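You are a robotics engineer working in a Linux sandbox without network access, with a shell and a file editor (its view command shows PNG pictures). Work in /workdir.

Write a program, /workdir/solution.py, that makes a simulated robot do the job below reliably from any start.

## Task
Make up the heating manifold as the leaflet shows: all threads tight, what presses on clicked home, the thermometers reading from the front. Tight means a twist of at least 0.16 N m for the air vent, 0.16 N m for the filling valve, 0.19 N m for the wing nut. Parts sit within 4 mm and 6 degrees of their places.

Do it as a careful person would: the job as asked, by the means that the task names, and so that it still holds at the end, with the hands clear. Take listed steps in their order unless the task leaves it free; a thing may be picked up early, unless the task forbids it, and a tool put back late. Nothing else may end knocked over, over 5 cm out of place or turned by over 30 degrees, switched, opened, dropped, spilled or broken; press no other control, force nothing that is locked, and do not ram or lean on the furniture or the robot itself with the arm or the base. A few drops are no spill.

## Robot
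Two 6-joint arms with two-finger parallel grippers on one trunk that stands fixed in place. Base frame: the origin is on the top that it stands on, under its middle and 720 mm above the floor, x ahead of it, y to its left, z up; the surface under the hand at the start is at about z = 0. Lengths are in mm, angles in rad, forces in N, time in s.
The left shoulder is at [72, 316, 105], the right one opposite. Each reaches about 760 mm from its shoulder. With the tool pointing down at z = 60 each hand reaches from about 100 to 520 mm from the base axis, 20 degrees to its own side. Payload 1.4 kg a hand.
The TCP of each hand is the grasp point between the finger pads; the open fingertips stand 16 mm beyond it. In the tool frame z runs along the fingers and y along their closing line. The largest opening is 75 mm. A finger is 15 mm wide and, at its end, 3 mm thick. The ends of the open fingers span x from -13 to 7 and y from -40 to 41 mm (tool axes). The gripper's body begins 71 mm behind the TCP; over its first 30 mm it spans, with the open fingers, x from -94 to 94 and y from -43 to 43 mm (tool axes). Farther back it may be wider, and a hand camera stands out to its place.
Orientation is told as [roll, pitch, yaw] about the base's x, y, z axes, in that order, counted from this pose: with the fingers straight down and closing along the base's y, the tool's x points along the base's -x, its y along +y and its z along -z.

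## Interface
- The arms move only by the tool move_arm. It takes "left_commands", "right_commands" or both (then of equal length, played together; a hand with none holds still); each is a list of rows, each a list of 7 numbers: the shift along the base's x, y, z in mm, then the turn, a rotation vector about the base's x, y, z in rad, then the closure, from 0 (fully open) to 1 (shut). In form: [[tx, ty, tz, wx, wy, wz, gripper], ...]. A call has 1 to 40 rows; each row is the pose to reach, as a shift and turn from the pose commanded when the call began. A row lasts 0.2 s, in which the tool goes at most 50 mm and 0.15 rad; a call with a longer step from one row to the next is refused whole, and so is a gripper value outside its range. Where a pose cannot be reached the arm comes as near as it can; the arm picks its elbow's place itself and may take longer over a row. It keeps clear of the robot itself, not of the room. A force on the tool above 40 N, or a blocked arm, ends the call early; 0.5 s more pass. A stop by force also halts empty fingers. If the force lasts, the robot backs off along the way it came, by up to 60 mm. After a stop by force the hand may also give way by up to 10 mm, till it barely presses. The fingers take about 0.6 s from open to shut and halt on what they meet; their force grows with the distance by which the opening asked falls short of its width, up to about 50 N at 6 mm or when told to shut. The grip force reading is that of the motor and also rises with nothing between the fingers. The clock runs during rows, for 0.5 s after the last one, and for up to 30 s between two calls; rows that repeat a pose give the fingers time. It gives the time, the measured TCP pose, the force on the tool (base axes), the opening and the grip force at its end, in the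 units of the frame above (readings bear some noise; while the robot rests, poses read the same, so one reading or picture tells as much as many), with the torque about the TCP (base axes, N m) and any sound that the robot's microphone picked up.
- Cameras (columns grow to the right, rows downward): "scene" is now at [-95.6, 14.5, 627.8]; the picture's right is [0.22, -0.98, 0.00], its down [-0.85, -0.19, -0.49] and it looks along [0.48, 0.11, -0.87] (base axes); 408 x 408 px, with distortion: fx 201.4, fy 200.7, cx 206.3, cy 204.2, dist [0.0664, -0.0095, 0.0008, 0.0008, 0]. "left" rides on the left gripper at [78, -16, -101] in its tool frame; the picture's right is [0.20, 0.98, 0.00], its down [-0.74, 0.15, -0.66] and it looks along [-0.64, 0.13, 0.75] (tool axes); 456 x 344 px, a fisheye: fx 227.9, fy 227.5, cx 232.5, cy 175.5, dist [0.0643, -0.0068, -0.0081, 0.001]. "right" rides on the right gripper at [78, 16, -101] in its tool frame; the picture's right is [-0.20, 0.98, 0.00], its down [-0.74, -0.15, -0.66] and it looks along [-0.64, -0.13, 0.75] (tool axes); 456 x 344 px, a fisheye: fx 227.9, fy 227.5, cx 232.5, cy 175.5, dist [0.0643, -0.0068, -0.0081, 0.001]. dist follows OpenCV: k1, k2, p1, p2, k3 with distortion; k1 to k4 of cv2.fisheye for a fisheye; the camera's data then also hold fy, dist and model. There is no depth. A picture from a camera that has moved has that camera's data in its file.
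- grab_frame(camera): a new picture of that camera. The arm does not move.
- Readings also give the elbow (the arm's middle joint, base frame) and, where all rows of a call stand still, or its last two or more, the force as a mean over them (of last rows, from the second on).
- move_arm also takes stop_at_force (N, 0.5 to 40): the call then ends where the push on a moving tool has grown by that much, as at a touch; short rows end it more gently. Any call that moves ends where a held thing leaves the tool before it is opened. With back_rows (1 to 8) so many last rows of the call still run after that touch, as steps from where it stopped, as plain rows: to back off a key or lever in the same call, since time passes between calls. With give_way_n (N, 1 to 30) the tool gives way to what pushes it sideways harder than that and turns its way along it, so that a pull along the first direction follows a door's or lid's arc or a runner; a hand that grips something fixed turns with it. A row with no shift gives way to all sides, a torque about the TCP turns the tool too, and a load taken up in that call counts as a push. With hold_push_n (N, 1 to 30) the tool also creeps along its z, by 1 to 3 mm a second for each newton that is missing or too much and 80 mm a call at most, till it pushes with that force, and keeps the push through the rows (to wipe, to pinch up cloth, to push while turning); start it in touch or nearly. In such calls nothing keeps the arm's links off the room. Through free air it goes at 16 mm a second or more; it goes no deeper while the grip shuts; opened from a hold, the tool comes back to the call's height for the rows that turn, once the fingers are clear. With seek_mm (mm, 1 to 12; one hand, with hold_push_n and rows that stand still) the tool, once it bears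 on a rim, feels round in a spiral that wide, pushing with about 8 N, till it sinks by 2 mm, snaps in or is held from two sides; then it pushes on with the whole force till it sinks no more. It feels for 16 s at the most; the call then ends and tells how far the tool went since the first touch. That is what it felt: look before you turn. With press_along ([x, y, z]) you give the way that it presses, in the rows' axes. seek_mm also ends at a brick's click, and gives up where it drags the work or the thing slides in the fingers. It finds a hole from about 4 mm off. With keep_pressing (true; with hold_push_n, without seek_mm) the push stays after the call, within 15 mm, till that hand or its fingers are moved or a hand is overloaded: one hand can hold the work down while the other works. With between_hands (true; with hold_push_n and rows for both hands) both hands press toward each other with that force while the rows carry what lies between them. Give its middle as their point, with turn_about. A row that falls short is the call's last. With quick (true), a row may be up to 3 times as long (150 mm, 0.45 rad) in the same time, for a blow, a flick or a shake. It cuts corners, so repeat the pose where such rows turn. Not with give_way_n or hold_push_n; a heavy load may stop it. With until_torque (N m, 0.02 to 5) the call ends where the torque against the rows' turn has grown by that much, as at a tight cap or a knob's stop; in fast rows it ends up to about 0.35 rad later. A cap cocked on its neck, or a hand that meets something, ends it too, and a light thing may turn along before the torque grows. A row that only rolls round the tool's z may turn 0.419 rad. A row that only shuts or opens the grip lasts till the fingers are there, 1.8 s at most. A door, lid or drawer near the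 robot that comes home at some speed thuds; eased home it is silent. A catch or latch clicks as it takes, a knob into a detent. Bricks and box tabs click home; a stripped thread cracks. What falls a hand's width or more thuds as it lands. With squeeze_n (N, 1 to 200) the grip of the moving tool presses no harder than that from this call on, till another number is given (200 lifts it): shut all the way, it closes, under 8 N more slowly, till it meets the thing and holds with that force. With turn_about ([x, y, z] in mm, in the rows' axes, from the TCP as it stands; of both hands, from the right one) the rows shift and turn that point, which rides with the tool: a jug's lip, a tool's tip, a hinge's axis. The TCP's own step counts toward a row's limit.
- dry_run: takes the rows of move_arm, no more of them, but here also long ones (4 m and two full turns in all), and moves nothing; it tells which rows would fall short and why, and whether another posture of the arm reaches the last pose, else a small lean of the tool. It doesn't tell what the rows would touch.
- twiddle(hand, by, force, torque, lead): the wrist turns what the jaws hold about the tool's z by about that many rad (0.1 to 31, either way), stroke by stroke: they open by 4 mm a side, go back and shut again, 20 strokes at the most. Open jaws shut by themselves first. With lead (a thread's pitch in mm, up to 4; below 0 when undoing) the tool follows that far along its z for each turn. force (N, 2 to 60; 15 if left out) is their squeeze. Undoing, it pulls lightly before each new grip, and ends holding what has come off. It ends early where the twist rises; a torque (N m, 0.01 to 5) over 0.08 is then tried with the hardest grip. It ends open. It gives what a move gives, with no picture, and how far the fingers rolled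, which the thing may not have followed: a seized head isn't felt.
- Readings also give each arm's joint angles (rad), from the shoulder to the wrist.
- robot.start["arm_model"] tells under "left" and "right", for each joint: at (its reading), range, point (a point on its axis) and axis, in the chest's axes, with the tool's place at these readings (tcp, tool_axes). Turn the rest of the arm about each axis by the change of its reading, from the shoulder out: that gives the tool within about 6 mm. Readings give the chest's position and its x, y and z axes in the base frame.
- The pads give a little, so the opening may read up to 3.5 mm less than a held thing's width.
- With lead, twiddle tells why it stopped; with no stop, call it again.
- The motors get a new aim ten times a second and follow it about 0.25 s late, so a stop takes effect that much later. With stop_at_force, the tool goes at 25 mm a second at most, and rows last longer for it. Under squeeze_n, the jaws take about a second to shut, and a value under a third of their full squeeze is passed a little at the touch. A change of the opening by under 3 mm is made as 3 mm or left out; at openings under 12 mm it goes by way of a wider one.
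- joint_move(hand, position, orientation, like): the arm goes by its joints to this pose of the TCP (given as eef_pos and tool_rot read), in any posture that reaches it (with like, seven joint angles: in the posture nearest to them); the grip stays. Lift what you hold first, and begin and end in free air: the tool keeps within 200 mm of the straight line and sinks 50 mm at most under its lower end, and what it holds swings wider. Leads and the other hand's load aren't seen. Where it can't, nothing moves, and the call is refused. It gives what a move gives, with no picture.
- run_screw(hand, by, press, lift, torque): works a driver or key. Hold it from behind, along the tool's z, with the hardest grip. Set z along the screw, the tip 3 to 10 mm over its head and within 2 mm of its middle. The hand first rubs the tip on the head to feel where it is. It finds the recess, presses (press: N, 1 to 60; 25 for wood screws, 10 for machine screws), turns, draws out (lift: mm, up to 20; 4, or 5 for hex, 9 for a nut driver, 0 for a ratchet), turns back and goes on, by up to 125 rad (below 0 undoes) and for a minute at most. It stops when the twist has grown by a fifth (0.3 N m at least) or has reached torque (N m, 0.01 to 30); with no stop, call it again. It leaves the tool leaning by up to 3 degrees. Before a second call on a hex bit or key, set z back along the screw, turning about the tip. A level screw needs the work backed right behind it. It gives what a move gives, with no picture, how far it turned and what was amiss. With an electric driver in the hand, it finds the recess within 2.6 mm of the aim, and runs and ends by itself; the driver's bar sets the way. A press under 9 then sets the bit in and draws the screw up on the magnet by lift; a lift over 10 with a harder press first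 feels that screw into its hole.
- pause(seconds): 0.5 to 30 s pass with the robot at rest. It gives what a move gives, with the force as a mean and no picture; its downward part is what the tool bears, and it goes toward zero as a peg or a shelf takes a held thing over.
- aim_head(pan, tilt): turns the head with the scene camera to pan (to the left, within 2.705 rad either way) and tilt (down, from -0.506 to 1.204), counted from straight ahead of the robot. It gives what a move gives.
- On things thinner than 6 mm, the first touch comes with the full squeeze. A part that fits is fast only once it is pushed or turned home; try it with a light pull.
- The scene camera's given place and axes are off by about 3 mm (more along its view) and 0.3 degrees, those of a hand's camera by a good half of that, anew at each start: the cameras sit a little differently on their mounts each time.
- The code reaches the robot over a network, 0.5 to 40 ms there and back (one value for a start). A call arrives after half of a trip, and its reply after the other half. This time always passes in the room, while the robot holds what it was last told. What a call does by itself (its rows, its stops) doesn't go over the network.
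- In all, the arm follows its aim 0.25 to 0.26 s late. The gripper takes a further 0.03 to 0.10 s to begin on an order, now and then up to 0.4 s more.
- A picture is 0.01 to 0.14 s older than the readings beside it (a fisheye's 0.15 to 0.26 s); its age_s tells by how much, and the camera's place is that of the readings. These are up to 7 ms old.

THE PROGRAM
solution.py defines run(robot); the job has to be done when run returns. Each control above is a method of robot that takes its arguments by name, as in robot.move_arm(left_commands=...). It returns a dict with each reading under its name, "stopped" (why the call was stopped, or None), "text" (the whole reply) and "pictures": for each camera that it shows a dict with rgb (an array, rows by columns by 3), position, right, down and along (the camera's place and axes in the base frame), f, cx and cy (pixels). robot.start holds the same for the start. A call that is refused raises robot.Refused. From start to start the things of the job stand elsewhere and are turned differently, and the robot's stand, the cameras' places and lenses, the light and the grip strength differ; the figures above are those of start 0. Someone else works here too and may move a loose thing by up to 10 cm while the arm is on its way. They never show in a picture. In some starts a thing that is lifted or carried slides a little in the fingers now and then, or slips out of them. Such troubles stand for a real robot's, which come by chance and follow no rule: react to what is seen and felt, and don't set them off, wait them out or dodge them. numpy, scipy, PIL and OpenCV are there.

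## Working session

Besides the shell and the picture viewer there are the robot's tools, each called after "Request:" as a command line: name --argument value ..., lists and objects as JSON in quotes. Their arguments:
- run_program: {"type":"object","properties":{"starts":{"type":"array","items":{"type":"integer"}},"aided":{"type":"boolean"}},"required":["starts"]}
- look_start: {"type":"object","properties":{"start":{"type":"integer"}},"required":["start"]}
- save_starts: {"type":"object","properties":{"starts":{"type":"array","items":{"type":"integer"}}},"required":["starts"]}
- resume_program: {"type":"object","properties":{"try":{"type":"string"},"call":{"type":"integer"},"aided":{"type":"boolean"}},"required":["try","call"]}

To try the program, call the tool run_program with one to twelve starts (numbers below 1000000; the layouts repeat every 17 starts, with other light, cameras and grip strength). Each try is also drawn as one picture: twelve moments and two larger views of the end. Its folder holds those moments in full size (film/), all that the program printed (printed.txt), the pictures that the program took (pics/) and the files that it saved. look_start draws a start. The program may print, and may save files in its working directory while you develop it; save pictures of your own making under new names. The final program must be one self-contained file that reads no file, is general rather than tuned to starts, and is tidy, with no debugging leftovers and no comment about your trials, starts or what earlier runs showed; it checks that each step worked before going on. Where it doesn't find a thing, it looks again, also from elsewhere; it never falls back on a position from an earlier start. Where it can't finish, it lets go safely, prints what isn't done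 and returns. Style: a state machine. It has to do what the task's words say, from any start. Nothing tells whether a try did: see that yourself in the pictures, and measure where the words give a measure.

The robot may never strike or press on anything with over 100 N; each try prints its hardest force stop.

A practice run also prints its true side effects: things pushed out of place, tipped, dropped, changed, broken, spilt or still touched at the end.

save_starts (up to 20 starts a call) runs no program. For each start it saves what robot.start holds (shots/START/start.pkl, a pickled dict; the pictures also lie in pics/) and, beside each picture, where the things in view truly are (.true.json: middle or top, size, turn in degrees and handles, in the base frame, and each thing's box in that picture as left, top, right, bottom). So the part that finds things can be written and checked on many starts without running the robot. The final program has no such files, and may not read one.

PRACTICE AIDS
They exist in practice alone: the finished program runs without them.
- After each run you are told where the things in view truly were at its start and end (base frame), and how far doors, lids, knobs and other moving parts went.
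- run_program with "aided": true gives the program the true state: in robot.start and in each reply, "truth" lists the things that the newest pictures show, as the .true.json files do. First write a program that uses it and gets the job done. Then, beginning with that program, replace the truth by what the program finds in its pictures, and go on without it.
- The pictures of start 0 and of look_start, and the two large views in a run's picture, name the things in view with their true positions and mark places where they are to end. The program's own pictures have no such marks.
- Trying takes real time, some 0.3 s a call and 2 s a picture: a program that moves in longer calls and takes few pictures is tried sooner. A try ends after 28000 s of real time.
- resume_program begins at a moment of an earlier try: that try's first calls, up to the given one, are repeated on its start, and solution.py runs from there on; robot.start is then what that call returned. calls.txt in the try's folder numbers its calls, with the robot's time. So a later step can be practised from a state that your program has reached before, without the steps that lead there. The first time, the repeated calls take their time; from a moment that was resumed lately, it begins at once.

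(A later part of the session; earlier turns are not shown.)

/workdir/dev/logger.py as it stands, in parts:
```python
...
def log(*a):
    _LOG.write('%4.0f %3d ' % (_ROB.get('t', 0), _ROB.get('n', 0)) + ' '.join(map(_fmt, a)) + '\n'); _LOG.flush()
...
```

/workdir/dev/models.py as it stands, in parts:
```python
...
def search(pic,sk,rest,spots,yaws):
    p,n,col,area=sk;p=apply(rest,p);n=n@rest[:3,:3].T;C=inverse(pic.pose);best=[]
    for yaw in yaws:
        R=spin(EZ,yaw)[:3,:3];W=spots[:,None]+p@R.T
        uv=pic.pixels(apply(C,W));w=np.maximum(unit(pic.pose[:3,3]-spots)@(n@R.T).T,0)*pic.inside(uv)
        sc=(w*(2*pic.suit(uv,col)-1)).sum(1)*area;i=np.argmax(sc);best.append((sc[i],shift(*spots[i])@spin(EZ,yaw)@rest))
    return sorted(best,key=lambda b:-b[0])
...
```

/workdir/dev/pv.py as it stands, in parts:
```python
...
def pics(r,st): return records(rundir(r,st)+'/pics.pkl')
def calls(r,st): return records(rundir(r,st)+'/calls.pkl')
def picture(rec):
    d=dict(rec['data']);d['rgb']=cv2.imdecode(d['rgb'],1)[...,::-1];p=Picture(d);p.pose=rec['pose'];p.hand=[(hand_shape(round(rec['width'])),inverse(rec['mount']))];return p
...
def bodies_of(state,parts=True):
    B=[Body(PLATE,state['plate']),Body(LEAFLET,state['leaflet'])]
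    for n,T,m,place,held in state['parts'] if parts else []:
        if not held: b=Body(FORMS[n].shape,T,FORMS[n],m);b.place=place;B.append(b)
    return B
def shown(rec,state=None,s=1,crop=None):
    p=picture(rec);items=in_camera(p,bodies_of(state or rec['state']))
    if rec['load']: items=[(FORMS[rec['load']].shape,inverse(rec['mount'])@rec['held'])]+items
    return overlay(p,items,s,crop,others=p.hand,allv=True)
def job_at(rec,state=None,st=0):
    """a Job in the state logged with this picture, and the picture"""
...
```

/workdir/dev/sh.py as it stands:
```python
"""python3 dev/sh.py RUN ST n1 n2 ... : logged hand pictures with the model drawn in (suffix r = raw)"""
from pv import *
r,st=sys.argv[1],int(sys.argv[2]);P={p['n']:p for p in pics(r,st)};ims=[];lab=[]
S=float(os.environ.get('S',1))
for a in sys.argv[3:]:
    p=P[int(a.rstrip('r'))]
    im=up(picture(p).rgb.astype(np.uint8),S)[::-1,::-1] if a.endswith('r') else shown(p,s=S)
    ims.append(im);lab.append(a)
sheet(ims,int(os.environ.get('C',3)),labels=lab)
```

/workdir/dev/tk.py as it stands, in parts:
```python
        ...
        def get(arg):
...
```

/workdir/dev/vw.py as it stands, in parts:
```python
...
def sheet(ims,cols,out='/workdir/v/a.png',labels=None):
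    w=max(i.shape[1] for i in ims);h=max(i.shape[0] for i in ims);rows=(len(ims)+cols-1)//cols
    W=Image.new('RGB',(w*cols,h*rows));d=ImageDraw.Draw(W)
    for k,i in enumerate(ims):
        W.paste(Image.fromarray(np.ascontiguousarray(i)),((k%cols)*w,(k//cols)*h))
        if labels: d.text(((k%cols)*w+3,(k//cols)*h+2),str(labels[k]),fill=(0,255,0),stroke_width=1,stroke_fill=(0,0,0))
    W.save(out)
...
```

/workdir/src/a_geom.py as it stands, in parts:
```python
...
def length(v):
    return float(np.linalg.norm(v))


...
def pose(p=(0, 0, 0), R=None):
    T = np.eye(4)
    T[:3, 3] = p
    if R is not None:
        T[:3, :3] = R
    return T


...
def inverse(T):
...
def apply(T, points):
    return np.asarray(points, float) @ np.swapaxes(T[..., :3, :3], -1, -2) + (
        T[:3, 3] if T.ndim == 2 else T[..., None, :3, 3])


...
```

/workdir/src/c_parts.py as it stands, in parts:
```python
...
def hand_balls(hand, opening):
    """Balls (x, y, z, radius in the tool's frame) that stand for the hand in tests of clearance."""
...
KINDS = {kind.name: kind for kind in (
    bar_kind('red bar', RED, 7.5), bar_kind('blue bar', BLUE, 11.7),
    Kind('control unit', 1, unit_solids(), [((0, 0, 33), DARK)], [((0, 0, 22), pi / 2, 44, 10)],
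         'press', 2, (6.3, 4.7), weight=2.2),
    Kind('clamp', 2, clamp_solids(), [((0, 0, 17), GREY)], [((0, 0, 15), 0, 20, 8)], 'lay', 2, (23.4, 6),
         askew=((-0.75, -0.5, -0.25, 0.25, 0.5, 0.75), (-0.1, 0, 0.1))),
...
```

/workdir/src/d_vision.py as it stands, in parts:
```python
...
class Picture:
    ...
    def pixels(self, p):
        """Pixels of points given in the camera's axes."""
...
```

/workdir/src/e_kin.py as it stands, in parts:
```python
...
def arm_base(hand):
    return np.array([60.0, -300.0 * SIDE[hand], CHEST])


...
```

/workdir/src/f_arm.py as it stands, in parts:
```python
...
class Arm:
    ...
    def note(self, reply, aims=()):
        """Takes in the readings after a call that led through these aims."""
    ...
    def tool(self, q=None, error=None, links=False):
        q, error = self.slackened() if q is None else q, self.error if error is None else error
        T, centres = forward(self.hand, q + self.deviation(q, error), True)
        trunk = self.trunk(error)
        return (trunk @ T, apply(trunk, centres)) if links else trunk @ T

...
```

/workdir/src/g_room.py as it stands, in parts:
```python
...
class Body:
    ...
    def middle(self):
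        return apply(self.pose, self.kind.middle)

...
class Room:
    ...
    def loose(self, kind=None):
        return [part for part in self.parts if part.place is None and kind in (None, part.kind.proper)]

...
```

View /workdir/v/a.png

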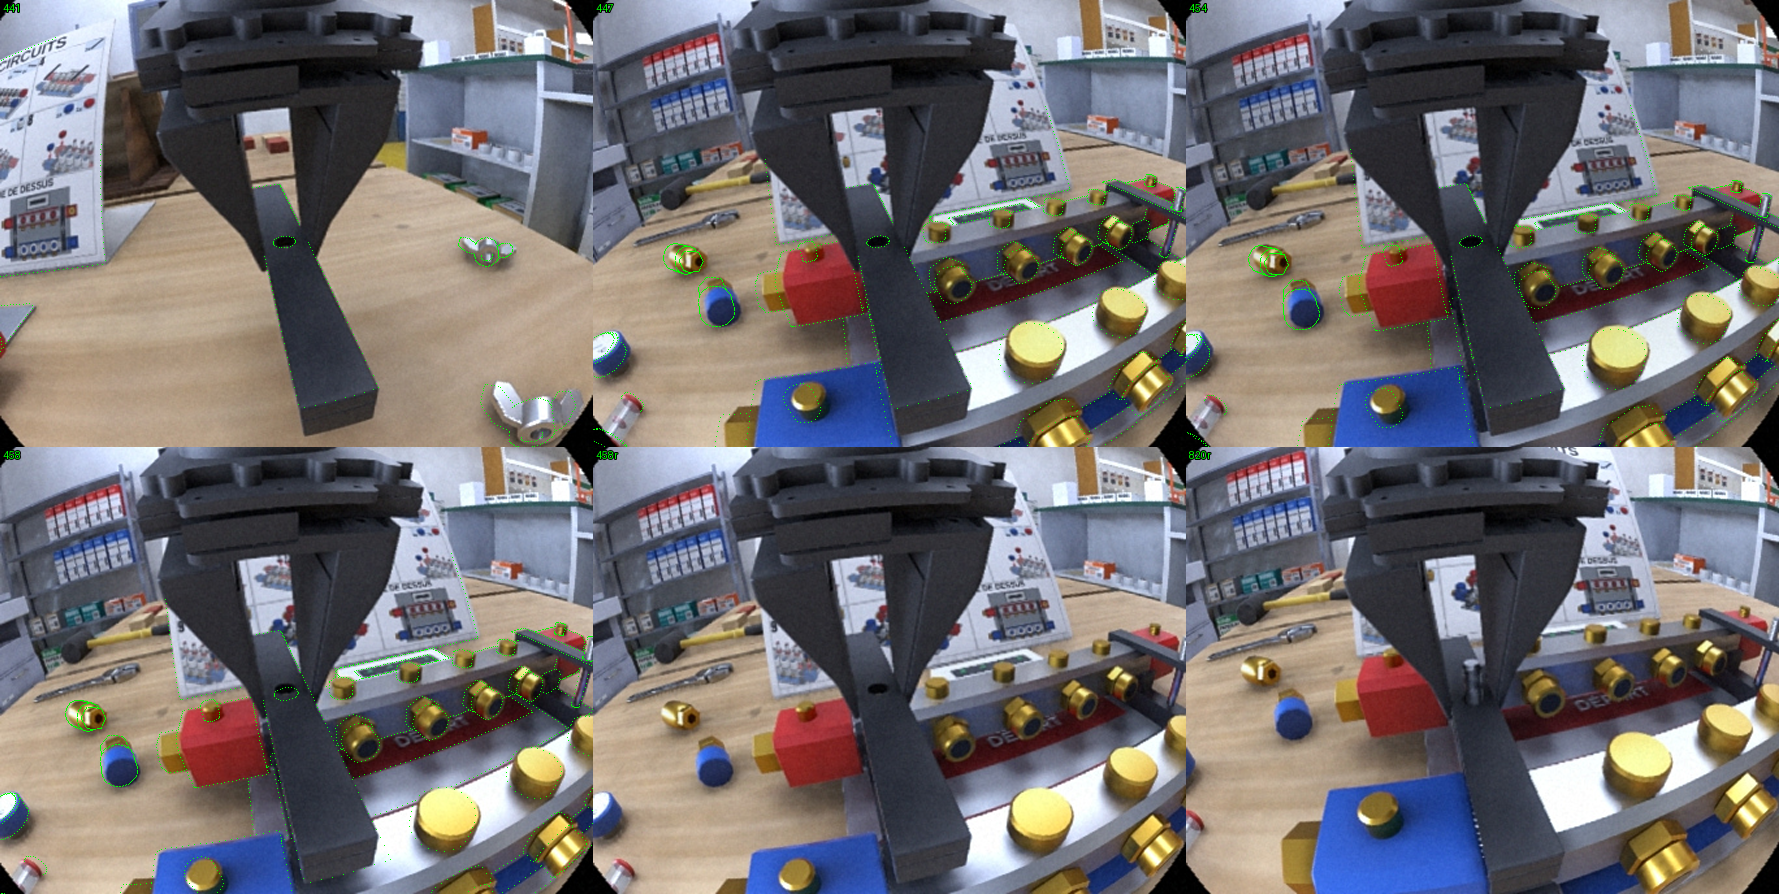

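```bash
cd /workdir && awk '/DONE right clamp/{f=1} /DONE left clamp/{f=0} f' runs/023_start85/log.txt | grep "hold\|lowered\|SEEN" | sed -n 1,24p | cut -c1-130; grep -n "CLEAR\|PLAN" runs/023_start85/log.txt | head -14 | cut -c1-130; cd dev; S=1.3 python3 sh.py 23 85 496 511 569 630 633 804
```

```text
 776 496    hold clamp sup 0.809 first 0.809 n 39.9 moved [0.2 0.6 -0.5|0.016 0.003 0.010] w 19.2
 782 500    hold clamp sup 0.581 first 0.581 n 28.5 moved [0.5 -0.0 -0.1|-0.001 0.001 -0.002] w 19.2
 782 500    SEEN [-5.9 6.9 42.0|0.073 -0.039 0.026] h 37 view -0.133
 786 502    hold clamp sup 0.559 first 0.559 n 25.5 moved [-0.4 -0.2 -0.6|-0.006 0.005 -0.005] w 19.2
 786 502    SEEN [-2.2 1.6 31.8|0.037 -0.042 0.021] h 30.1 view -0.121
 802 510   lowered [-1.5 -1.0 25.5|0.044 -0.031 -0.001] F 4.2
 802 511    hold clamp sup 0.429 first 0.429 n 18.4 moved [-0.004 0.11 -0.19 0.003 0.014 0.002] w 19.2
 802 511    SEEN [1.9 -3.0 25.7|0.044 -0.018 -0.013] h 27.4 view -0.11
 826 525   lowered [9.1 -0.5 27.0|0.045 -0.043 -0.022] F 5.16
 826 526    hold clamp sup 0.427 first 0.427 n 19.1 moved [0.0 -0.0 0.4|-0.003 -0.009 -0.002] w 19
 826 526    SEEN [7.1 1.2 26.0|0.043 -0.053 -0.011] h 31.1 view -0.156
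 831 529    hold clamp sup 0.57 first 0.57 n 28.9 moved [0.4 -0.1 0.4|-0.004 -0.008 -0.003] w 19
 831 529    SEEN [5.3 -2.2 29.4|0.041 -0.062 -0.006] h 33.6 view -0.13
 842 535    hold clamp sup 0.712 first 0.712 n 39.8 moved [0.0 -0.1 0.3|-0.004 -0.011 -0.003] w 19
 842 535    SEEN [0.2 1.8 34.4|0.073 -0.040 0.006] h 34.4 view -0.138
 849 538   lowered [-0.4 2.0 25.3|0.062 -0.032 0.006] F 4.63
 849 539    hold clamp sup 0.648 first 0.648 n 36.7 moved [-0.146 -0.012 -0.169 0.002 0.002 0.001] w 19
 849 539    SEEN [-0.3 2.3 24.9|0.058 -0.030 0.008] h 24.4 view -0.144
 874 553   lowered [6.7 9.9 25.8|0.077 -0.063 -0.004] F 3.88
 874 554    hold clamp sup 0.688 first 0.688 n 39.7 moved [0.06 -0.008 0.06 -0 0 -0] w 19
 874 554    SEEN [7.7 9.8 25.8|0.078 -0.066 -0.005] h 29.8 view -0.218
 879 557    hold clamp sup 0.586 first 0.586 n 33.3 moved [-0.079 0.013 0.013 -0.001 -0.002 -0] w 19
 879 557    SEEN [7.9 9.6 34.4|0.092 -0.072 -0.006] h 38.7 view -0.216
 891 564    hold clamp sup 0.609 first 0.609 n 29.6 moved [0.0 0.1 -0.9|0.005 0.010 0.001] w 19
9: 254 147 CLEAR clamp [502 -209 8.53] 4.3843718
23: 321 172 CLEAR clamp [445 -226 7.07] 4.070716
35: 352 195 CLEAR red thermometer [518 279 13.1] 4.756553
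43: 360 201 CLEAR red thermometer [517 279 11.5] 4.7561817
64: 388 223 CLEAR flow meter [301 245 27.3] 4.6507573
78: 417 245 CLEAR flow meter [453 281 27.4] 4.852813
93: 448 267 CLEAR flow meter [391 242 27.5] 4.8832817
108: 478 289 PLAN control unit [572 376 16.5] merit 0.947 left cost 1.3063582 final True tilt 0.393
141: 529 329 PLAN red bar [212 427 25.9] merit 0.458 left cost 7.380227 final False tilt 0.262
153: 574 355 PLAN red bar [206 378 25.4] merit 0.713 left cost 0.5777122 final True tilt 0.391
189: 644 405 PLAN blue bar [114 6.74 26.6] merit 0.898 right cost 0.5299364 final True tilt 0.383
227: 722 456 PLAN right clamp [477 -246 7.63] merit 0.932 right cost 3.139855e-05 final True tilt 0.005
253: 762 485 PLAN left clamp [312 -325 9.62] merit 0.945 right cost 5.1566877 final True tilt 0.781
525:1332 814 PLAN left clamp [309 -327 11.5] merit 0.945 right cost 5.1426506 final True tilt 0.771
```

View /workdir/v/a.png

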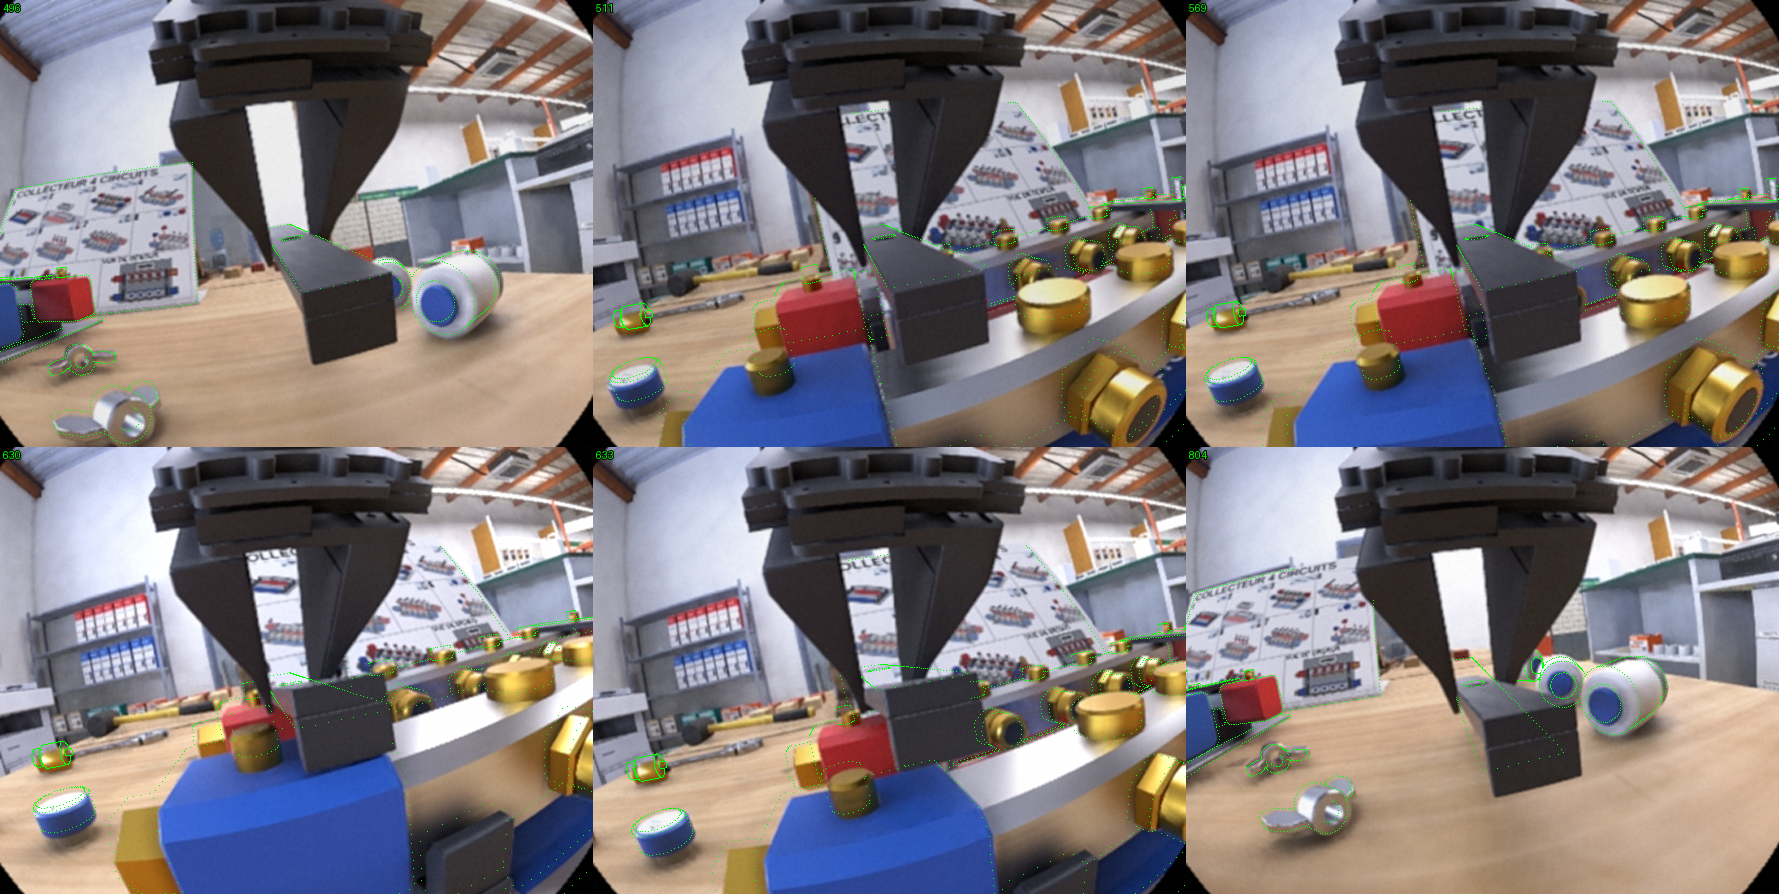

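```bash
cd /workdir && sed -n 312,412p runs/023_start96/log.txt | grep -v "STATE\|actuator" | cut -c1-150 | head -48; cd dev; python3 - <<'E'
from pv import *
P={p['n']:p for p in pics(23,96)};ns=[n for n in P if 560<n<662];print(ns)
ims=[]
for n in ns[:16]:
    rec=P[n];p=picture(rec);B=[b for b in bodies_of(rec['state']) if b.kind and 'nut' in b.kind.name]
    im=shown(rec,s=2)
    c=p.pixels(apply(inverse(p.pose),B[0].middle)[None])[0] if B else np.array([228,150])
    x,y=(np.array([456,344])-c)*2;x=int(np.clip(x,160,912-160));y=int(np.clip(y,130,688-130))
    ims.append(im[y-130:y+130,x-160:x+160])
sheet(ims,4,labels=[str(n) for n in ns[:16]])
E
```

```text
 869 549    remeasure wing nut q 0.623 first 0.623 hidden False n 115 moved [3.6 0.1 1.5|-0.014 -0.013 0.017]
 872 551    remeasure wing nut q 0.516 first 0.516 hidden False n 117 moved [-5.3 -0.8 -3.6|0.002 -0.005 -0.008]
 879 555   grip wing nut above 0.336 off [0.6 -2.2 -0.5|0.009 -0.001 -0.012] width 40.3 of 46 loose True F 1.09
 891 564   set down wing nut miss [-0.3 -2.2 0.0|0.000 -0.007 -0.001] above -0.004 F 0.45 lean 1.57
 894 567    remeasure wing nut q 0.574 first 0.574 hidden False n 108 moved [-0.1 0.8 -2.9|0.159 0.297 -0.064]
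 894 567 PLAN left wing nut [406 -547 5.96] merit 0.657 right cost 8.517986 final False tilt 0.393
 904 571    remeasure wing nut q 0.968 first 0.968 hidden False n 97.3 moved [-0.5 -5.2 -0.1|0.196 0.312 0.026]
 907 573    remeasure wing nut q 0.957 first 0.957 hidden False n 125 moved [-1.2 -0.5 0.3|0.211 0.307 -0.005]
 912 576   grip wing nut above -0.211 off [0.8 -1.6 0.1|0.017 0.004 -0.003] width 9.6 of 44 loose False F 0.69
 916 578 TROUBLE the fingers did not close on the wing nut as they should
 916 578 PLAN left wing nut [404 -552 6.3] merit 0.968 right cost 9.897777 final False tilt 0.393
 926 583    remeasure wing nut q 0.405 first 0.405 hidden False n 51.3 moved [-13.4 -2.7 0.9|-0.032 -0.218 0.492]
 926 583 TROUBLE the wing nut lies otherwise than thought
 926 583 PLAN left wing nut [385 -553 7.64] merit 0.968 right cost 9.389134 final False tilt 0.393
 931 587    remeasure wing nut q 0.661 first 0.661 hidden False n 94 moved [-0.2 0.4 -0.4|-0.003 -0.347 0.002]
 934 589    remeasure wing nut q 0.65 first 0.65 hidden False n 105 moved [0.6 0.6 -1.0|0.002 -0.347 0.013]
 937 591     ! move_arm stopped in row 2 (right hand): the force on the tool passed its limit at 40 N (the readings are from after the stop); the comm
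 937 591 TROUBLE the right arm was stopped (stopped in row 2 (right hand): the force on the tool passed its limit at 40 N (the readings are from after
 941 594 PLAN left wing nut [385 -552 6.73] merit 0.968 right cost 9.720265 final False tilt 0.393
 945 598    remeasure wing nut q 0.658 first 0.658 hidden False n 86.9 moved [-12.4 -1.5 -0.1|0.030 -0.318 0.196]
 945 598 TROUBLE the wing nut lies otherwise than thought
 945 598 PLAN left wing nut [370 -554 6.76] merit 0.968 right cost 9.724258 final False tilt 0.393
 950 602    remeasure wing nut q 0.762 first 0.762 hidden False n 103 moved [-1.1 -0.4 0.1|0.070 -0.337 0.005]
 953 604    remeasure wing nut q 0.77 first 0.77 hidden False n 122 moved [0.8 1.1 -0.5|0.061 -0.341 0.012]
 956 606   grip wing nut above 0.088 off [0.3 -2.2 -0.1|-0.008 0.007 -0.016] width 28.4 of 44 loose False F 0.35
 960 608 TROUBLE the fingers did not close on the wing nut as they should
 960 608 PLAN left wing nut [370 -553 6.54] merit 0.968 right cost 12.445428 final False tilt 0
 964 612    remeasure wing nut q 0.95 first 0.631 hidden False n 98.5 moved [2.4 8.3 7.2|-0.490 -0.042 0.099]
 964 612 TROUBLE the wing nut lies otherwise than thought
 964 612 PLAN left wing nut [371 -547 8.49] merit 0.968 right cost 12.803728 final False tilt 0.037
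 969 616    remeasure wing nut q 0.985 first 0.985 hidden False n 99 moved [-1.0 -1.1 0.5|-0.090 -0.110 0.015]
 972 618    remeasure wing nut q 0.848 first 0.848 hidden False n 116 moved [-0.8 -1.0 -0.8|-0.045 -0.028 -0.019]
 976 620   grip wing nut above 0.724 off [-0.6 -0.0 0.7|0.002 0.001 0.042] width 42.2 of 44 loose False F 0
 978 622    hold wing nut sup 1 first 1 n 116 moved [-0.5 0.2 0.0|-0.035 -0.030 -0.012] w 42.2
 984 626    hold wing nut sup 1 first 1 n 116 moved [-0.2 0.1 0.0|-0.048 -0.004 -0.014] w 42.2
 991 630   set down wing nut miss [0.1 0.9 0.0|-0.009 -0.004 0.065] above 0.19 F 1.28 lean 1.57
 995 633    remeasure wing nut q 0.93 first 0.93 hidden False n 97.9 moved [0.0 2.2 -0.1|-0.336 -0.167 -0.011]
 995 633 PLAN left wing nut [328 -573 8.93] merit 0.985 right cost 8.856626 final False tilt 0.262
1006 638    remeasure wing nut q 0.852 first 0.852 hidden False n 90.7 moved [4.4 2.1 -0.6|-0.392 -0.185 0.029]
1009 640    remeasure wing nut q 0.797 first 0.797 hidden False n 107 moved [-0.4 -0.3 -1.1|-0.368 -0.179 -0.013]
1013 642   blocked wing nut above 10.8 F 5.14
1015 643 TROUBLE the hand does not get down to the wing nut
1015 643 PLAN left wing nut [332 -572 7.42] merit 0.985 right cost 9.503888 final False tilt 0.393
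1025 648    remeasure wing nut q 0.599 first 0.599 hidden False n 90.4 moved [-1.4 -3.2 -0.8|-0.336 -0.151 -0.105]
1030 650    remeasure wing nut q 0.664 first 0.664 hidden False n 120 moved [-0.6 -0.0 -1.2|-0.289 -0.155 0.060]
1035 653   grip wing nut above -0.023 off [-1.2 0.5 0.5|0.006 0.000 -0.020] width 27.7 of 44 loose False F 3.01
1038 655 TROUBLE the fingers did not close on the wing nut as they should
1038 655 PLAN left wing nut [330 -575 4.99] merit 0.985 right cost 13.323794 final False tilt 0.393
[561, 567, 571, 573, 583, 587, 589, 598, 602, 604, 612, 616, 618, 622, 626, 633, 638, 640, 648, 650, 659]
```

View /workdir/v/a.png

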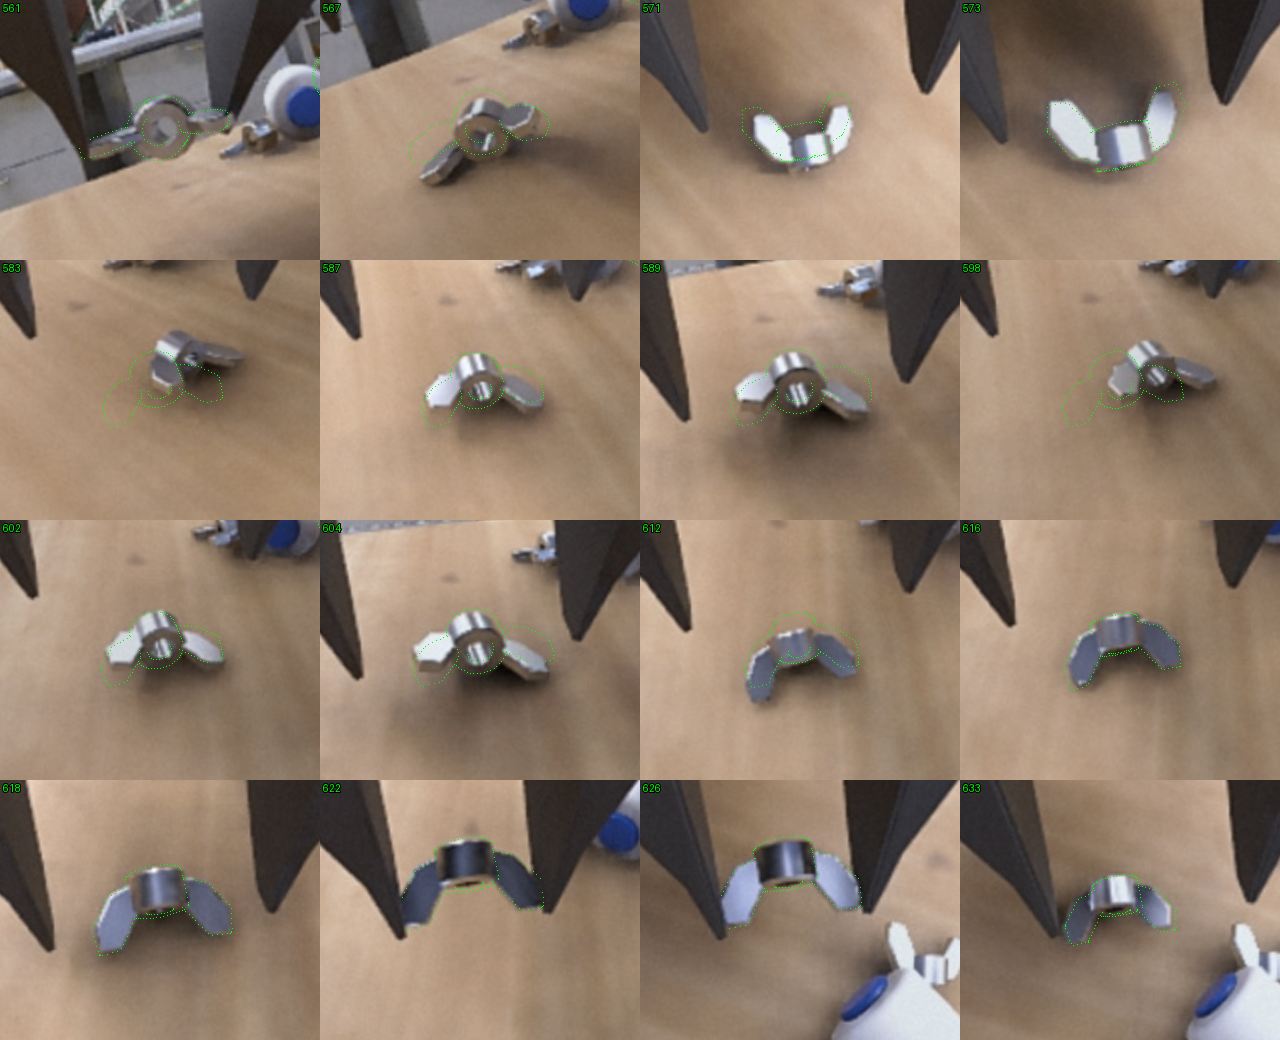

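```bash
cd /workdir/dev && cat > t153.py <<'E'
import glob,re,numpy as np,collections
rows=[]
for f in sorted(glob.glob('/workdir/runs/02[0123]_start*/log.txt')):
    r,st=map(int,re.findall(r'(\d+)_start(\d+)',f)[0]);tilt=None
    for l in open(f):
        m=re.search(r' PLAN .*wing nut \[(\S+) (\S+) (\S+)\].*final (\w+) tilt (\S+)',l)
        if m and 'NO PLAN' not in l: tilt=float(m[5]);z=float(m[3]);final=m[4]
        m=re.search(r'remeasure wing nut q (\S+).*moved \[(.*)\]',l)
        if m: v=[float(x) for x in re.findall(r'-?[\d.]+',m[2])];roll=np.hypot(v[3],v[4]);q=float(m[1]);z=z+v[2] if tilt is not None else 0
        out=None
        m=re.search(r'grip wing nut above (\S+).*width (\S+) of (\S+) loose (\w+)',l)
        if m: out=f'w{m[2]}/{m[3]}{"L" if m[4]=="True" else ""}'
        if 'blocked wing nut' in l: out='blocked'
        if 'passed its limit' in l and '!' in l: out='force'
        if out and tilt is not None:
            if z<30 and final=='False': rows.append((round(roll,2),tilt,r,st,l[5:9],q,round(z,1),out))
            tilt=None
for rolled in (0,1):
    D=collections.defaultdict(list)
    for x in rows:
        if (x[0]>0.2)==rolled: D[round(x[1]/0.131)].append(x[-1])
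    print('rolled',rolled)
    for k in sorted(D):
        bad=[o for o in D[k] if o[0]!='w' or 'L' not in o and float(o[1:].split('/')[0])<float(o.split('/')[1])-6]
        print('  tilt',k,'n',len(D[k]),'loose',sum('L' in o for o in D[k]),'bad',bad)
E
python3 t153.py; sed -n 58,66p ../src/c_parts.py; sed -n 100,130p ../src/c_parts.py
```

```text
rolled 0
  tilt 0 n 9 loose 1 bad ['blocked']
  tilt 1 n 11 loose 1 bad ['blocked', 'blocked']
  tilt 2 n 13 loose 0 bad []
  tilt 3 n 38 loose 2 bad ['blocked', 'w0/44', 'blocked', 'w0/44', 'w0/44', 'w0/44']
  tilt 4 n 14 loose 1 bad ['blocked', 'blocked']
  tilt 5 n 1 loose 0 bad ['blocked']
  tilt 6 n 6 loose 2 bad []
  tilt 7 n 3 loose 3 bad []
rolled 1
  tilt 0 n 5 loose 0 bad ['w34.8/44', 'w37.9/44', 'w37.9/44']
  tilt 1 n 2 loose 0 bad ['blocked']
  tilt 2 n 2 loose 0 bad ['blocked']
  tilt 3 n 28 loose 0 bad ['blocked', 'w37.2/44', 'blocked', 'w0/44', 'w9.6/44', 'force', 'w28.4/44', 'w27.7/44', 'w0/44', 'blocked']


def nut_solids():
    wing = np.array([(7, 1.9), (16.2, 5.9), (21.9, 14.6), (20.5, 22.4), (14.2, 21.9), (7, 11)])
    return ([barrel(9, 0, 11.8, CHROME), barrel(4.35, -0.05, 11.85, CHROME)]
            + [prism(wing * (s, 1), 0, -1.9, 1.9, CHROME) for s in (-1, 1)])


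def turned(colour, *profile):

    keys are points with a telling colour, patches its red and blue pieces. holds are (point, azimuth of the closing
    line, width, depth); the azimuth is None where the part is round. turns is the number of ways round that it may sit.
    heights are how far over its seat it rests on the rim, and how far at most once it has entered. leans are the tilts
    of its axis in which it can lie, the steady one first, and topple is the tilt, in steps of GRASP_STEP, from which it
    just rights itself when it is stood up. margin is the least gap between the fingers and what stands out beside a
    hold, and beyond how much too far from the camera the held part is apt to be seen. askew lists the turns about the
    upright and the rolls with which a long part can still be taken. forms are this kind and its fallen ones.
    """

    def __init__(self, name, count, solids, keys, holds, joint, turns, heights, leans=(), topple=0.0, weight=0.6,
                 margin=0.0, beyond=0.0, askew=((0,), (-0.45, -0.3, -0.15, 0.15, 0.3, 0.45))):
        self.name, self.count, self.keys, self.joint, (self.entry, self.lodged) = name, count, keys, joint, heights
        self.shape, self.weight, self.beyond = Shape(solids, 1.5 if leans else 2.5), weight, beyond
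        self.size, self.proper, self.forms = self.shape.high - self.shape.low, self, [self]
        self.middle = np.array([0, 0, self.size[2] / 2])
        self.skin = self.shape.skin(260)
        self.patches = [self.shape.skin(80, list(run)) for colour, run in
                        itertools.groupby(range(len(solids)), lambda k: solids[k].colour) if colour in (RED, BLUE)]
        self.round = holds[0][1] is None
        self.turns = np.array([spin(EZ, 2 * pi * k / turns) for k in range(turns)])
        self.alike, self.dial = self.round and turns > 1, self.round and turns == 1
        self.mix_ups = [np.eye(4)] if self.round or turns == 2 else [np.eye(4), spin(EZ, pi)] if turns == 1 else self.turns[:12:2]
        self.rests = [np.eye(4)] + [self.turned_over(spin(EY, lean)) for lean in leans]
        self.leaning_costs = 4 * (np.arange(math.ceil(topple) + 1) / max(topple, 1)) ** 1.5
        self.hull = spread_out(np.vstack([self.shape.corners[::3], self.skin[0]]), 150, 7)
        self._list_grasps(holds, margin, *askew)

    def turned_over(self, turn):
        """The pose in which it touches the bench when it is turned about its middle."""
        T = turn @ shift(*-self.middle)
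```

```bash
cd /workdir && grep -B2 "blocked wing nut\|grip wing nut.*width 0 of 44 loose False" runs/02[0123]*/log.txt | grep -v "^--\|STATE\|forms" | sed 's/runs.0//; s/_start/ /; s/.log.txt./ /; s/remeasure//; s/hidden False//; s/wing nut//; s/  */ /g' | cut -c1-120 | head -60
```

```text
20 57 700 403 q 0.988 first 0.988 n 99.2 moved [1.4 2.6 -0.1|0.018 -0.032 0.021]
20 57 704 405 q 0.984 first 0.984 n 113 moved [-1.1 0.3 -0.2|-0.026 -0.129 -0.039]
20 57 711 409 blocked above 11.5 F 5.83
20 57 1235 777 q 0.983 first 0.983 n 98.6 moved [0.5 -2.0 -0.5|0.051 0.085 -0.010]
20 57 1238 779 q 0.965 first 0.965 n 114 moved [0.4 1.4 0.1|0.134 0.241 0.010]
20 57 1244 782 blocked above 6.15 F 6.11
20 61 1799 1109 q 0.694 first 0.694 n 102 moved [-0.0 -3.1 0.3|0.005 -0.014 0.040]
20 61 1803 1111 q 0.653 first 0.653 n 117 moved [-0.5 2.8 -1.5|-0.037 0.094 3.061]
20 61 1998 1139 grip above 0.041 off [-27.0 -15.9 -0.8|-0.208 -0.109 -1.708] width 0 of 44 loose False F 0.31
20 61 2080 1194 q 0.704 first 0.704 n 95.8 moved [0.6 0.3 -0.3|0.001 0.008 -0.002]
20 61 2084 1196 q 0.765 first 0.765 n 121 moved [0.6 -1.5 -1.4|-0.019 -0.046 3.093]
20 61 2296 1225 grip above -1.16 off [11.5 -73.6 -16.2|0.165 0.051 -1.932] width 0 of 44 loose False F -0.49
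20 64 1317 801 q 0.92 first 0.92 n 97.8 moved [0.1 -3.9 -0.6|0.045 -0.013 0.174]
20 64 1322 803 q 0.943 first 0.943 n 109 moved [-0.4 -0.6 -0.7|0.069 -0.062 0.004]
20 64 1330 808 grip above 2.42 off [-0.8 0.6 2.3|0.075 0.004 0.000] width 0 of 44 loose False F 0.3
20 66 1115 681 q 0.725 first 0.725 n 91.9 moved [-0.2 -0.2 0.8|0.015 -0.063 0.005]
20 66 1118 683 q 0.812 first 0.812 n 133 moved [0.8 0.3 2.1|-0.012 -0.102 -0.000]
20 66 1125 687 blocked above 6.41 F 8.89
20 66 1180 717 q 0.998 first 0.998 n 109 moved [1.8 -1.0 -0.2|-0.015 -0.078 0.147]
20 66 1184 719 q 0.993 first 0.993 n 130 moved [0.4 0.4 -1.7|-0.303 -0.303 -0.044]
20 66 1193 724 blocked above 8.76 F 10.3
22 72 1177 737 q 1 first 1 n 106 moved [3.3 4.8 1.5|-0.135 -0.283 0.161]
22 72 1181 739 q 0.989 first 0.989 n 111 moved [0.8 -1.7 1.9|0.007 -0.065 -0.054]
22 72 1192 745 blocked above 11.1 F 3.94
22 72 1208 751 q 0.713 first 0.713 n 63.9 moved [-7.0 -2.6 0.4|0.026 -0.001 0.075]
22 72 1212 753 q 0.887 first 0.887 n 99.3 moved [0.4 -1.4 0.8|0.014 -0.015 -0.046]
22 72 1217 756 blocked above 8.45 F 3.15
22 72 1269 788 q 0.768 first 0.768 n 79.8 moved [-0.1 3.1 -0.2|-0.235 -0.416 -0.048]
22 72 1272 790 q 0.822 first 0.822 n 110 moved [-1.4 -0.5 -1.4|-0.249 -0.378 0.063]
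22 72 1280 794 grip above 4.93 off [-0.5 0.4 5.1|-0.004 -0.005 -0.005] width 0 of 44 loose False F 0.46
22 74 782 481 q 0.981 first 0.981 n 105 moved [1.5 0.8 0.3|-0.028 0.002 0.011]
22 74 785 483 q 0.971 first 0.971 n 125 moved [0.6 0.6 -2.0|-0.003 -0.026 0.006]
22 74 791 486 blocked above 9 F 4.8
22 75 1332 922 q 0.708 first 0.708 n 88.6 moved [2.9 -2.6 0.8|0.036 -0.047 -0.042]
22 75 1335 924 q 0.69 first 0.69 n 108 moved [0.4 -0.1 0.4|0.070 -0.010 0.030]
22 75 1352 932 blocked above 8.17 F 13.5
22 75 1365 944 q 0.978 first 0.978 n 93.8 moved [-1.4 1.4 0.7|0.065 0.005 -0.015]
22 75 1368 946 q 0.967 first 0.967 n 119 moved [0.2 -0.5 1.2|0.045 0.010 0.004]
22 75 1384 954 blocked above 6.4 F 11
22 79 1447 943 q 0.968 first 0.968 n 102 moved [1.8 -1.4 -1.1|0.229 0.154 0.043]
22 79 1450 945 q 0.869 first 0.869 n 98.4 moved [0.7 1.2 0.3|0.188 0.057 0.028]
22 79 1459 950 grip above 4.6 off [-2.9 -0.8 3.6|0.047 -0.025 0.006] width 0 of 44 loose False F 1.99
22 82 1520 1026 q 0.991 first 0.991 n 97.7 moved [1.1 -0.4 -1.2|0.062 0.161 0.039]
22 82 1523 1028 q 0.997 first 0.997 n 110 moved [0.3 0.3 -1.1|0.008 0.189 0.005]
22 82 1531 1033 grip above 2.85 off [-0.6 0.3 2.8|0.034 -0.006 -0.006] width 0 of 44 loose False F 0.47
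23 86 1859 1227 q 1 first 1 n 105 moved [-0.1 3.0 -1.1|-0.130 -0.354 0.058]
23 86 1863 1229 q 0.964 first 0.964 n 118 moved [2.1 -0.3 -1.2|0.068 -0.047 0.063]
23 86 1878 1238 grip above 5.68 off [-3.5 0.7 4.7|0.073 -0.006 -0.005] width 0 of 44 loose False F 1.26
23 94 1351 1034 q 0.721 first 0.721 n 87.8 moved [-2.2 -1.0 0.1|-0.014 -0.013 0.060]
23 94 1355 1036 q 0.603 first 0.603 n 87.6 moved [-0.9 1.7 -0.7|0.066 -0.029 0.115]
23 94 1362 1039 blocked above 6.27 F 3.35
23 96 1006 638 q 0.852 first 0.852 n 90.7 moved [4.4 2.1 -0.6|-0.392 -0.185 0.029]
23 96 1009 640 q 0.797 first 0.797 n 107 moved [-0.4 -0.3 -1.1|-0.368 -0.179 -0.013]
23 96 1013 642 blocked above 10.8 F 5.14
23 96 1793 1163 q 0.512 first 0.512 n 52.8 moved [0.0 -0.3 -0.2|-0.072 -0.415 -0.229]
23 96 1797 1165 q 0.477 first 0.477 n 51.1 moved [-1.3 0.3 0.5|-0.043 -0.446 -0.131]
23 96 1804 1168 blocked above 13.7 F 6.87
23 99 1345 883 q 0.859 first 0.859 n 91.2 moved [0.0 0.1 -1.4|-0.256 -0.317 -0.022]
23 99 1349 885 q 0.724 first 0.724 n 94.8 moved [0.9 1.9 0.0|-0.207 -0.399 0.009]
23 99 1356 889 grip above 2.05 off [1.3 -0.2 2.8|-0.015 -0.010 0.006] width 0 of 44 loose False F 0.49
```

```bash
cd /workdir/dev && sed -n 1,200p logger.py | grep -n "calls\|dump" | head; cat > t154.py <<'E'
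from pv import *
for r,st,n0,n in [(22,72,739,745),(22,72,753,756),(22,72,790,793),(22,74,483,486),(22,75,924,932),(22,75,946,954),(22,79,945,949),(22,82,1028,1032),(23,86,1229,1237),(23,94,1036,1039),(23,96,640,642),(23,96,589,591),(23,99,885,888)]:
    try: rec=next(p for p in pics(r,st) if p['n']==n0)
    except Exception as e: print(r,st,'no pics');continue
    b,arm,pic=job_at(rec,st=st);C={c['n']:c for c in calls(r,st)} if isinstance(calls(r,st)[0],dict) else None
    if C is None: print(calls(r,st)[0]);break
    print(r,st,n)
    for k in range(n0-1,n+1):
        c=C.get(k);print(c.keys());break
    break
E
python3 t154.py | cut -c1-600
```

```text
17:    def __init__(s, r): s._r = r; s.start = r.start; s.Refused = r.Refused; s.f = open('calls.pkl', 'wb')
23:                pickle.dump((_ROB['n'], k, kw, {a: b for a, b in o.items() if a != 'pictures'}), s.f); s.f.flush()
31:    pickle.dump(dict(n=_ROB['n'], data=d, pose=p.pose, mount=self.mount, width=self.width, hand=self.hand, q=self.slackened(), held=self.held, load=self.load and self.load.kind.name, state=_ROB['dump']() if 'dump' in _ROB else None), _PF); _PF.flush()
34:def dump(b):
50:    f = io.BytesIO(); P(f).dump((b, _ROB['n'])); open('ck_%04d.bin' % _ROB['n'], 'wb').write(zlib.compress(f.getvalue())); log('checkpoint', _ROB['n'])
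56:    b, _ROB['n'] = U(io.BytesIO(zlib.decompress(base64.b64decode(blob)))).load(); b.planner = Planner(b.room); _ROB['dump'] = lambda: dump(b)
63:    s = _survey(b); pickle.dump(dump(b), open('state.pkl', 'wb'))
75:    b = restore(Spy(robot), CK) if CK else Job(Spy(robot)); _ROB['dump'] = lambda: dump(b); state = b.choose if CK else None
(1, 'joint_move', {'hand': 'right', 'position': [245.14858040485905, -484.5240148088971, 123.517774263813], 'orientation': [0.010111586785181296, 0.028073015359005582, -0.014017796980560342], 'like': [-0.6744070914747603, 0.11083270079065519, 0.0, 1.720359724442958, 1.3387745489771374, 1.5800284620813108, -0.6601163650957287]}, {'stopped': None, 'text': 't: 0.8\nleft_eef_pos: [400.3, 292.4, 115.7]\nleft_tool_rot: [-0.019, -0.003, 0.011]\nleft_force: [-0.1, -1.2, 1.3]\nleft_moment: [0.02, 0.03, -0.01]\nleft_width: 75.0\nleft_grasp_force: 0.0\nleft_joint angles: [0.01, 0.435, 0.0, 1.332, 1.372, 
```

```bash
cd /workdir/dev && cat > t154.py <<'E'
from pv import *
for r,st,n0,n in [(22,72,739,744),(22,72,753,756),(22,72,790,793),(22,74,483,486),(22,75,924,932),(22,75,946,954),(22,79,945,949),(22,82,1028,1032),(23,86,1229,1237),(23,94,1036,1039),(23,96,640,642),(23,96,589,591),(23,99,885,888)]:
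    try: rec=next(p for p in pics(r,st) if p['n']==n0)
    except Exception as e: print(r,st,'no pics');continue
    b,arm,pic=job_at(rec,st=st);C={c[0]:c for c in calls(r,st)}
    nut=min(b.room.loose(KINDS['wing nut']),key=lambda p:length(p.middle-arm.tool()[:3,3]))
    s=''
    for k in range(n0-1,n+1):
        if k in C and 'text' in C[k][3] and C[k][1]=='move_arm':
            arm.note(C[k][3]);T=arm.tool();B=hand_balls(arm.hand,round(arm.width));z=apply(T,B[:,:3])[:,2]-B[:,3]
            s+=' %.1f/%.0f'%(z[B[:,3]==0].min(),arm.push)
    print(r,st,n,'nut',nut.middle.round(),'lean %.2f'%math.acos(nut.pose[2,2]),'r %.0f'%length((nut.middle-arm_base(arm.hand))[:2]),'w',arm.width,'toolz',T[2,:3].round(2),'q',arm.q.round(2),'tips/F',s)
E
python3 t154.py | cut -c1-300
```

```text
22 72 744 nut [ 595. -574.   10.] lean 1.57 r 601 w 68.3 toolz [ 0.58  0.03 -0.81] q [-0.28  1.25  0.5   1.15  2.14 -2.  ] tips/F  9.4/5 12.2/0 14.6/-1 11.8/0 12.3/0 9.9/3
22 72 756 nut [ 589. -579.   11.] lean 1.57 r 598 w 68.3 toolz [ 0.45  0.17 -0.88] q [-0.68  1.1   0.72  0.99  1.15  1.89] tips/F  6.1/2 7.9/0 5.8/2 5.1/3
22 72 793 nut [ 451. -481.    9.] lean 1.57 r 431 w 65.5 toolz [ 0.39 -0.   -0.92] q [-0.71  0.73  1.37  1.1   1.18  1.36] tips/F  4.5/4 5.0/-0 4.1/3 4.1/3
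22 74 486 nut [ 483. -535.    9.] lean 1.57 r 484 w 66.1 toolz [ 0.37 -0.01 -0.93] q [-0.28  0.96  0.94  1.28  1.94 -1.36] tips/F  9.2/3 7.6/0 7.2/4 7.1/5
22 75 932 nut [ 214. -210.    9.] lean 2.00 r 178 w 65.7 toolz [ 0.6  -0.09 -0.79] q [-0.28  0.07  2.51  0.95  1.    1.14] tips/F  13.7/1 3.9/7 4.0/1 4.0/1 4.1/1 4.1/2 4.0/1 3.7/11 3.8/13
22 75 954 nut [ 213. -208.    9.] lean 2.00 r 178 w 65.8 toolz [ 0.01  0.07 -1.  ] q [ 0.65 -0.1   2.36  0.98  1.53 -0.96] tips/F  10.5/1 2.3/8 2.3/2 2.4/1 2.4/2 2.4/2 2.4/2 2.2/12 2.4/11
22 79 949 nut [ 309. -427.    6.] lean 1.57 r 280 w 66.1 toolz [ 0.4   0.05 -0.91] q [-0.85 -0.03  2.44  0.6   1.2   1.84] tips/F  4.2/0 5.9/0 5.0/0 1.7/7 1.3/8
22 82 1032 nut [ 475. -434.    8.] lean 1.57 r 436 w 66.5 toolz [ 0.39  0.03 -0.92] q [-0.55  0.72  1.4   1.07  1.2   1.4 ] tips/F  5.5/0 4.5/0 4.7/0 0.8/3 0.7/3
23 86 1237 nut [ 424. -499.    9.] lean 1.57 r 414 w 66.5 toolz [ 0.39  0.06 -0.92] q [-0.25  0.76  1.31  1.19  1.94 -1.3 ] tips/F  4.0/0 3.0/0 2.8/1 2.9/-0 2.7/0 2.8/0 2.7/0 2.4/3 2.4/3
23 94 1039 nut [ 549. -311.    8.] lean 2.00 r 489 w 66.2 toolz [-0.17 -0.01 -0.99] q [-0.04  1.    0.75  1.3   1.65  0.61] tips/F  11.5/3 10.0/1 9.6/6 4.9/3
23 96 642 nut [ 333. -572.    8.] lean 1.57 r 385 w 66.7 toolz [ 0.31  0.05 -0.95] q [-1.    0.45  1.75  0.87  1.3   1.7 ] tips/F  10.6/2 9.5/5 7.3/5
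23 96 591 nut [ 385. -553.    7.] lean 1.57 r 412 w 38.6 toolz [-0.39 -0.01 -0.92] q [-0.57  0.5   1.6   0.85  1.95  1.04] tips/F  7.7/1 -1.0/0 1.8/1
23 99 888 nut [ 448. -475.    8.] lean 1.57 r 426 w 66.4 toolz [ 0.39 -0.01 -0.92] q [-0.67  0.76  1.33  1.15  1.21  1.35] tips/F  6.4/0 6.3/0 0.4/2 0.3/3
```

```bash
cd /workdir/dev && python3 - <<'E'
from pv import *
ims=[];lab=[]
for r,st,n in [(22,72,739),(22,72,753),(22,72,790),(22,74,483),(22,75,924),(22,75,946),(23,86,1229),(23,94,1036),(23,96,640),(23,96,589),(22,79,945),(22,82,1028)]:
    rec=next(p for p in pics(r,st) if p['n']==n);ims.append(shown(rec,s=0.9));lab.append(f'{st} {n}')
sheet(ims,4,labels=lab)
C={c[0]:c for c in calls(23,96)}
for k in (590,591): print(np.round(C[k][2]['right_commands'],3).tolist(),C[k][3]['right_force'],C[k][3]['right_eef_pos'],C[k][3]['stopped'])
E
```

```text
[[-3.463, 2.517, 3.594, 0.01, 0.006, 0.001, 0.12], [-4.529, 3.206, -2.155, 0.018, 0.019, 0.001, 0.12], [-5.17, 3.621, -5.432, 0.023, 0.026, 0.001, 0.12], [-5.834, 4.051, -8.702, 0.027, 0.033, 0.001, 0.12], [-5.834, 4.051, -8.702, 0.027, 0.033, 0.001, 0.12], [-5.834, 4.051, -8.702, 0.027, 0.033, 0.001, 0.12], [-5.834, 4.051, -8.702, 0.027, 0.033, 0.001, 0.12]] [-1.2, 0.2, 1.0] [390.9, -545.4, 19.0] None
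[[2.873, -1.977, 10.839, -0.016, -0.024, -0.001, 1.0], [2.873, -1.977, 10.839, -0.016, -0.024, -0.001, 1.0], [2.873, -1.977, 10.839, -0.016, -0.024, -0.001, 1.0], [2.873, -1.977, 10.839, -0.016, -0.024, -0.001, 1.0]] [0.4, -0.6, 0.6] [391.3, -544.4, 22.8] stopped in row 2 (right hand): the force on the tool passed its limit at 40 N (the readings are from after the stop); the commanded pose is now the measured one
```

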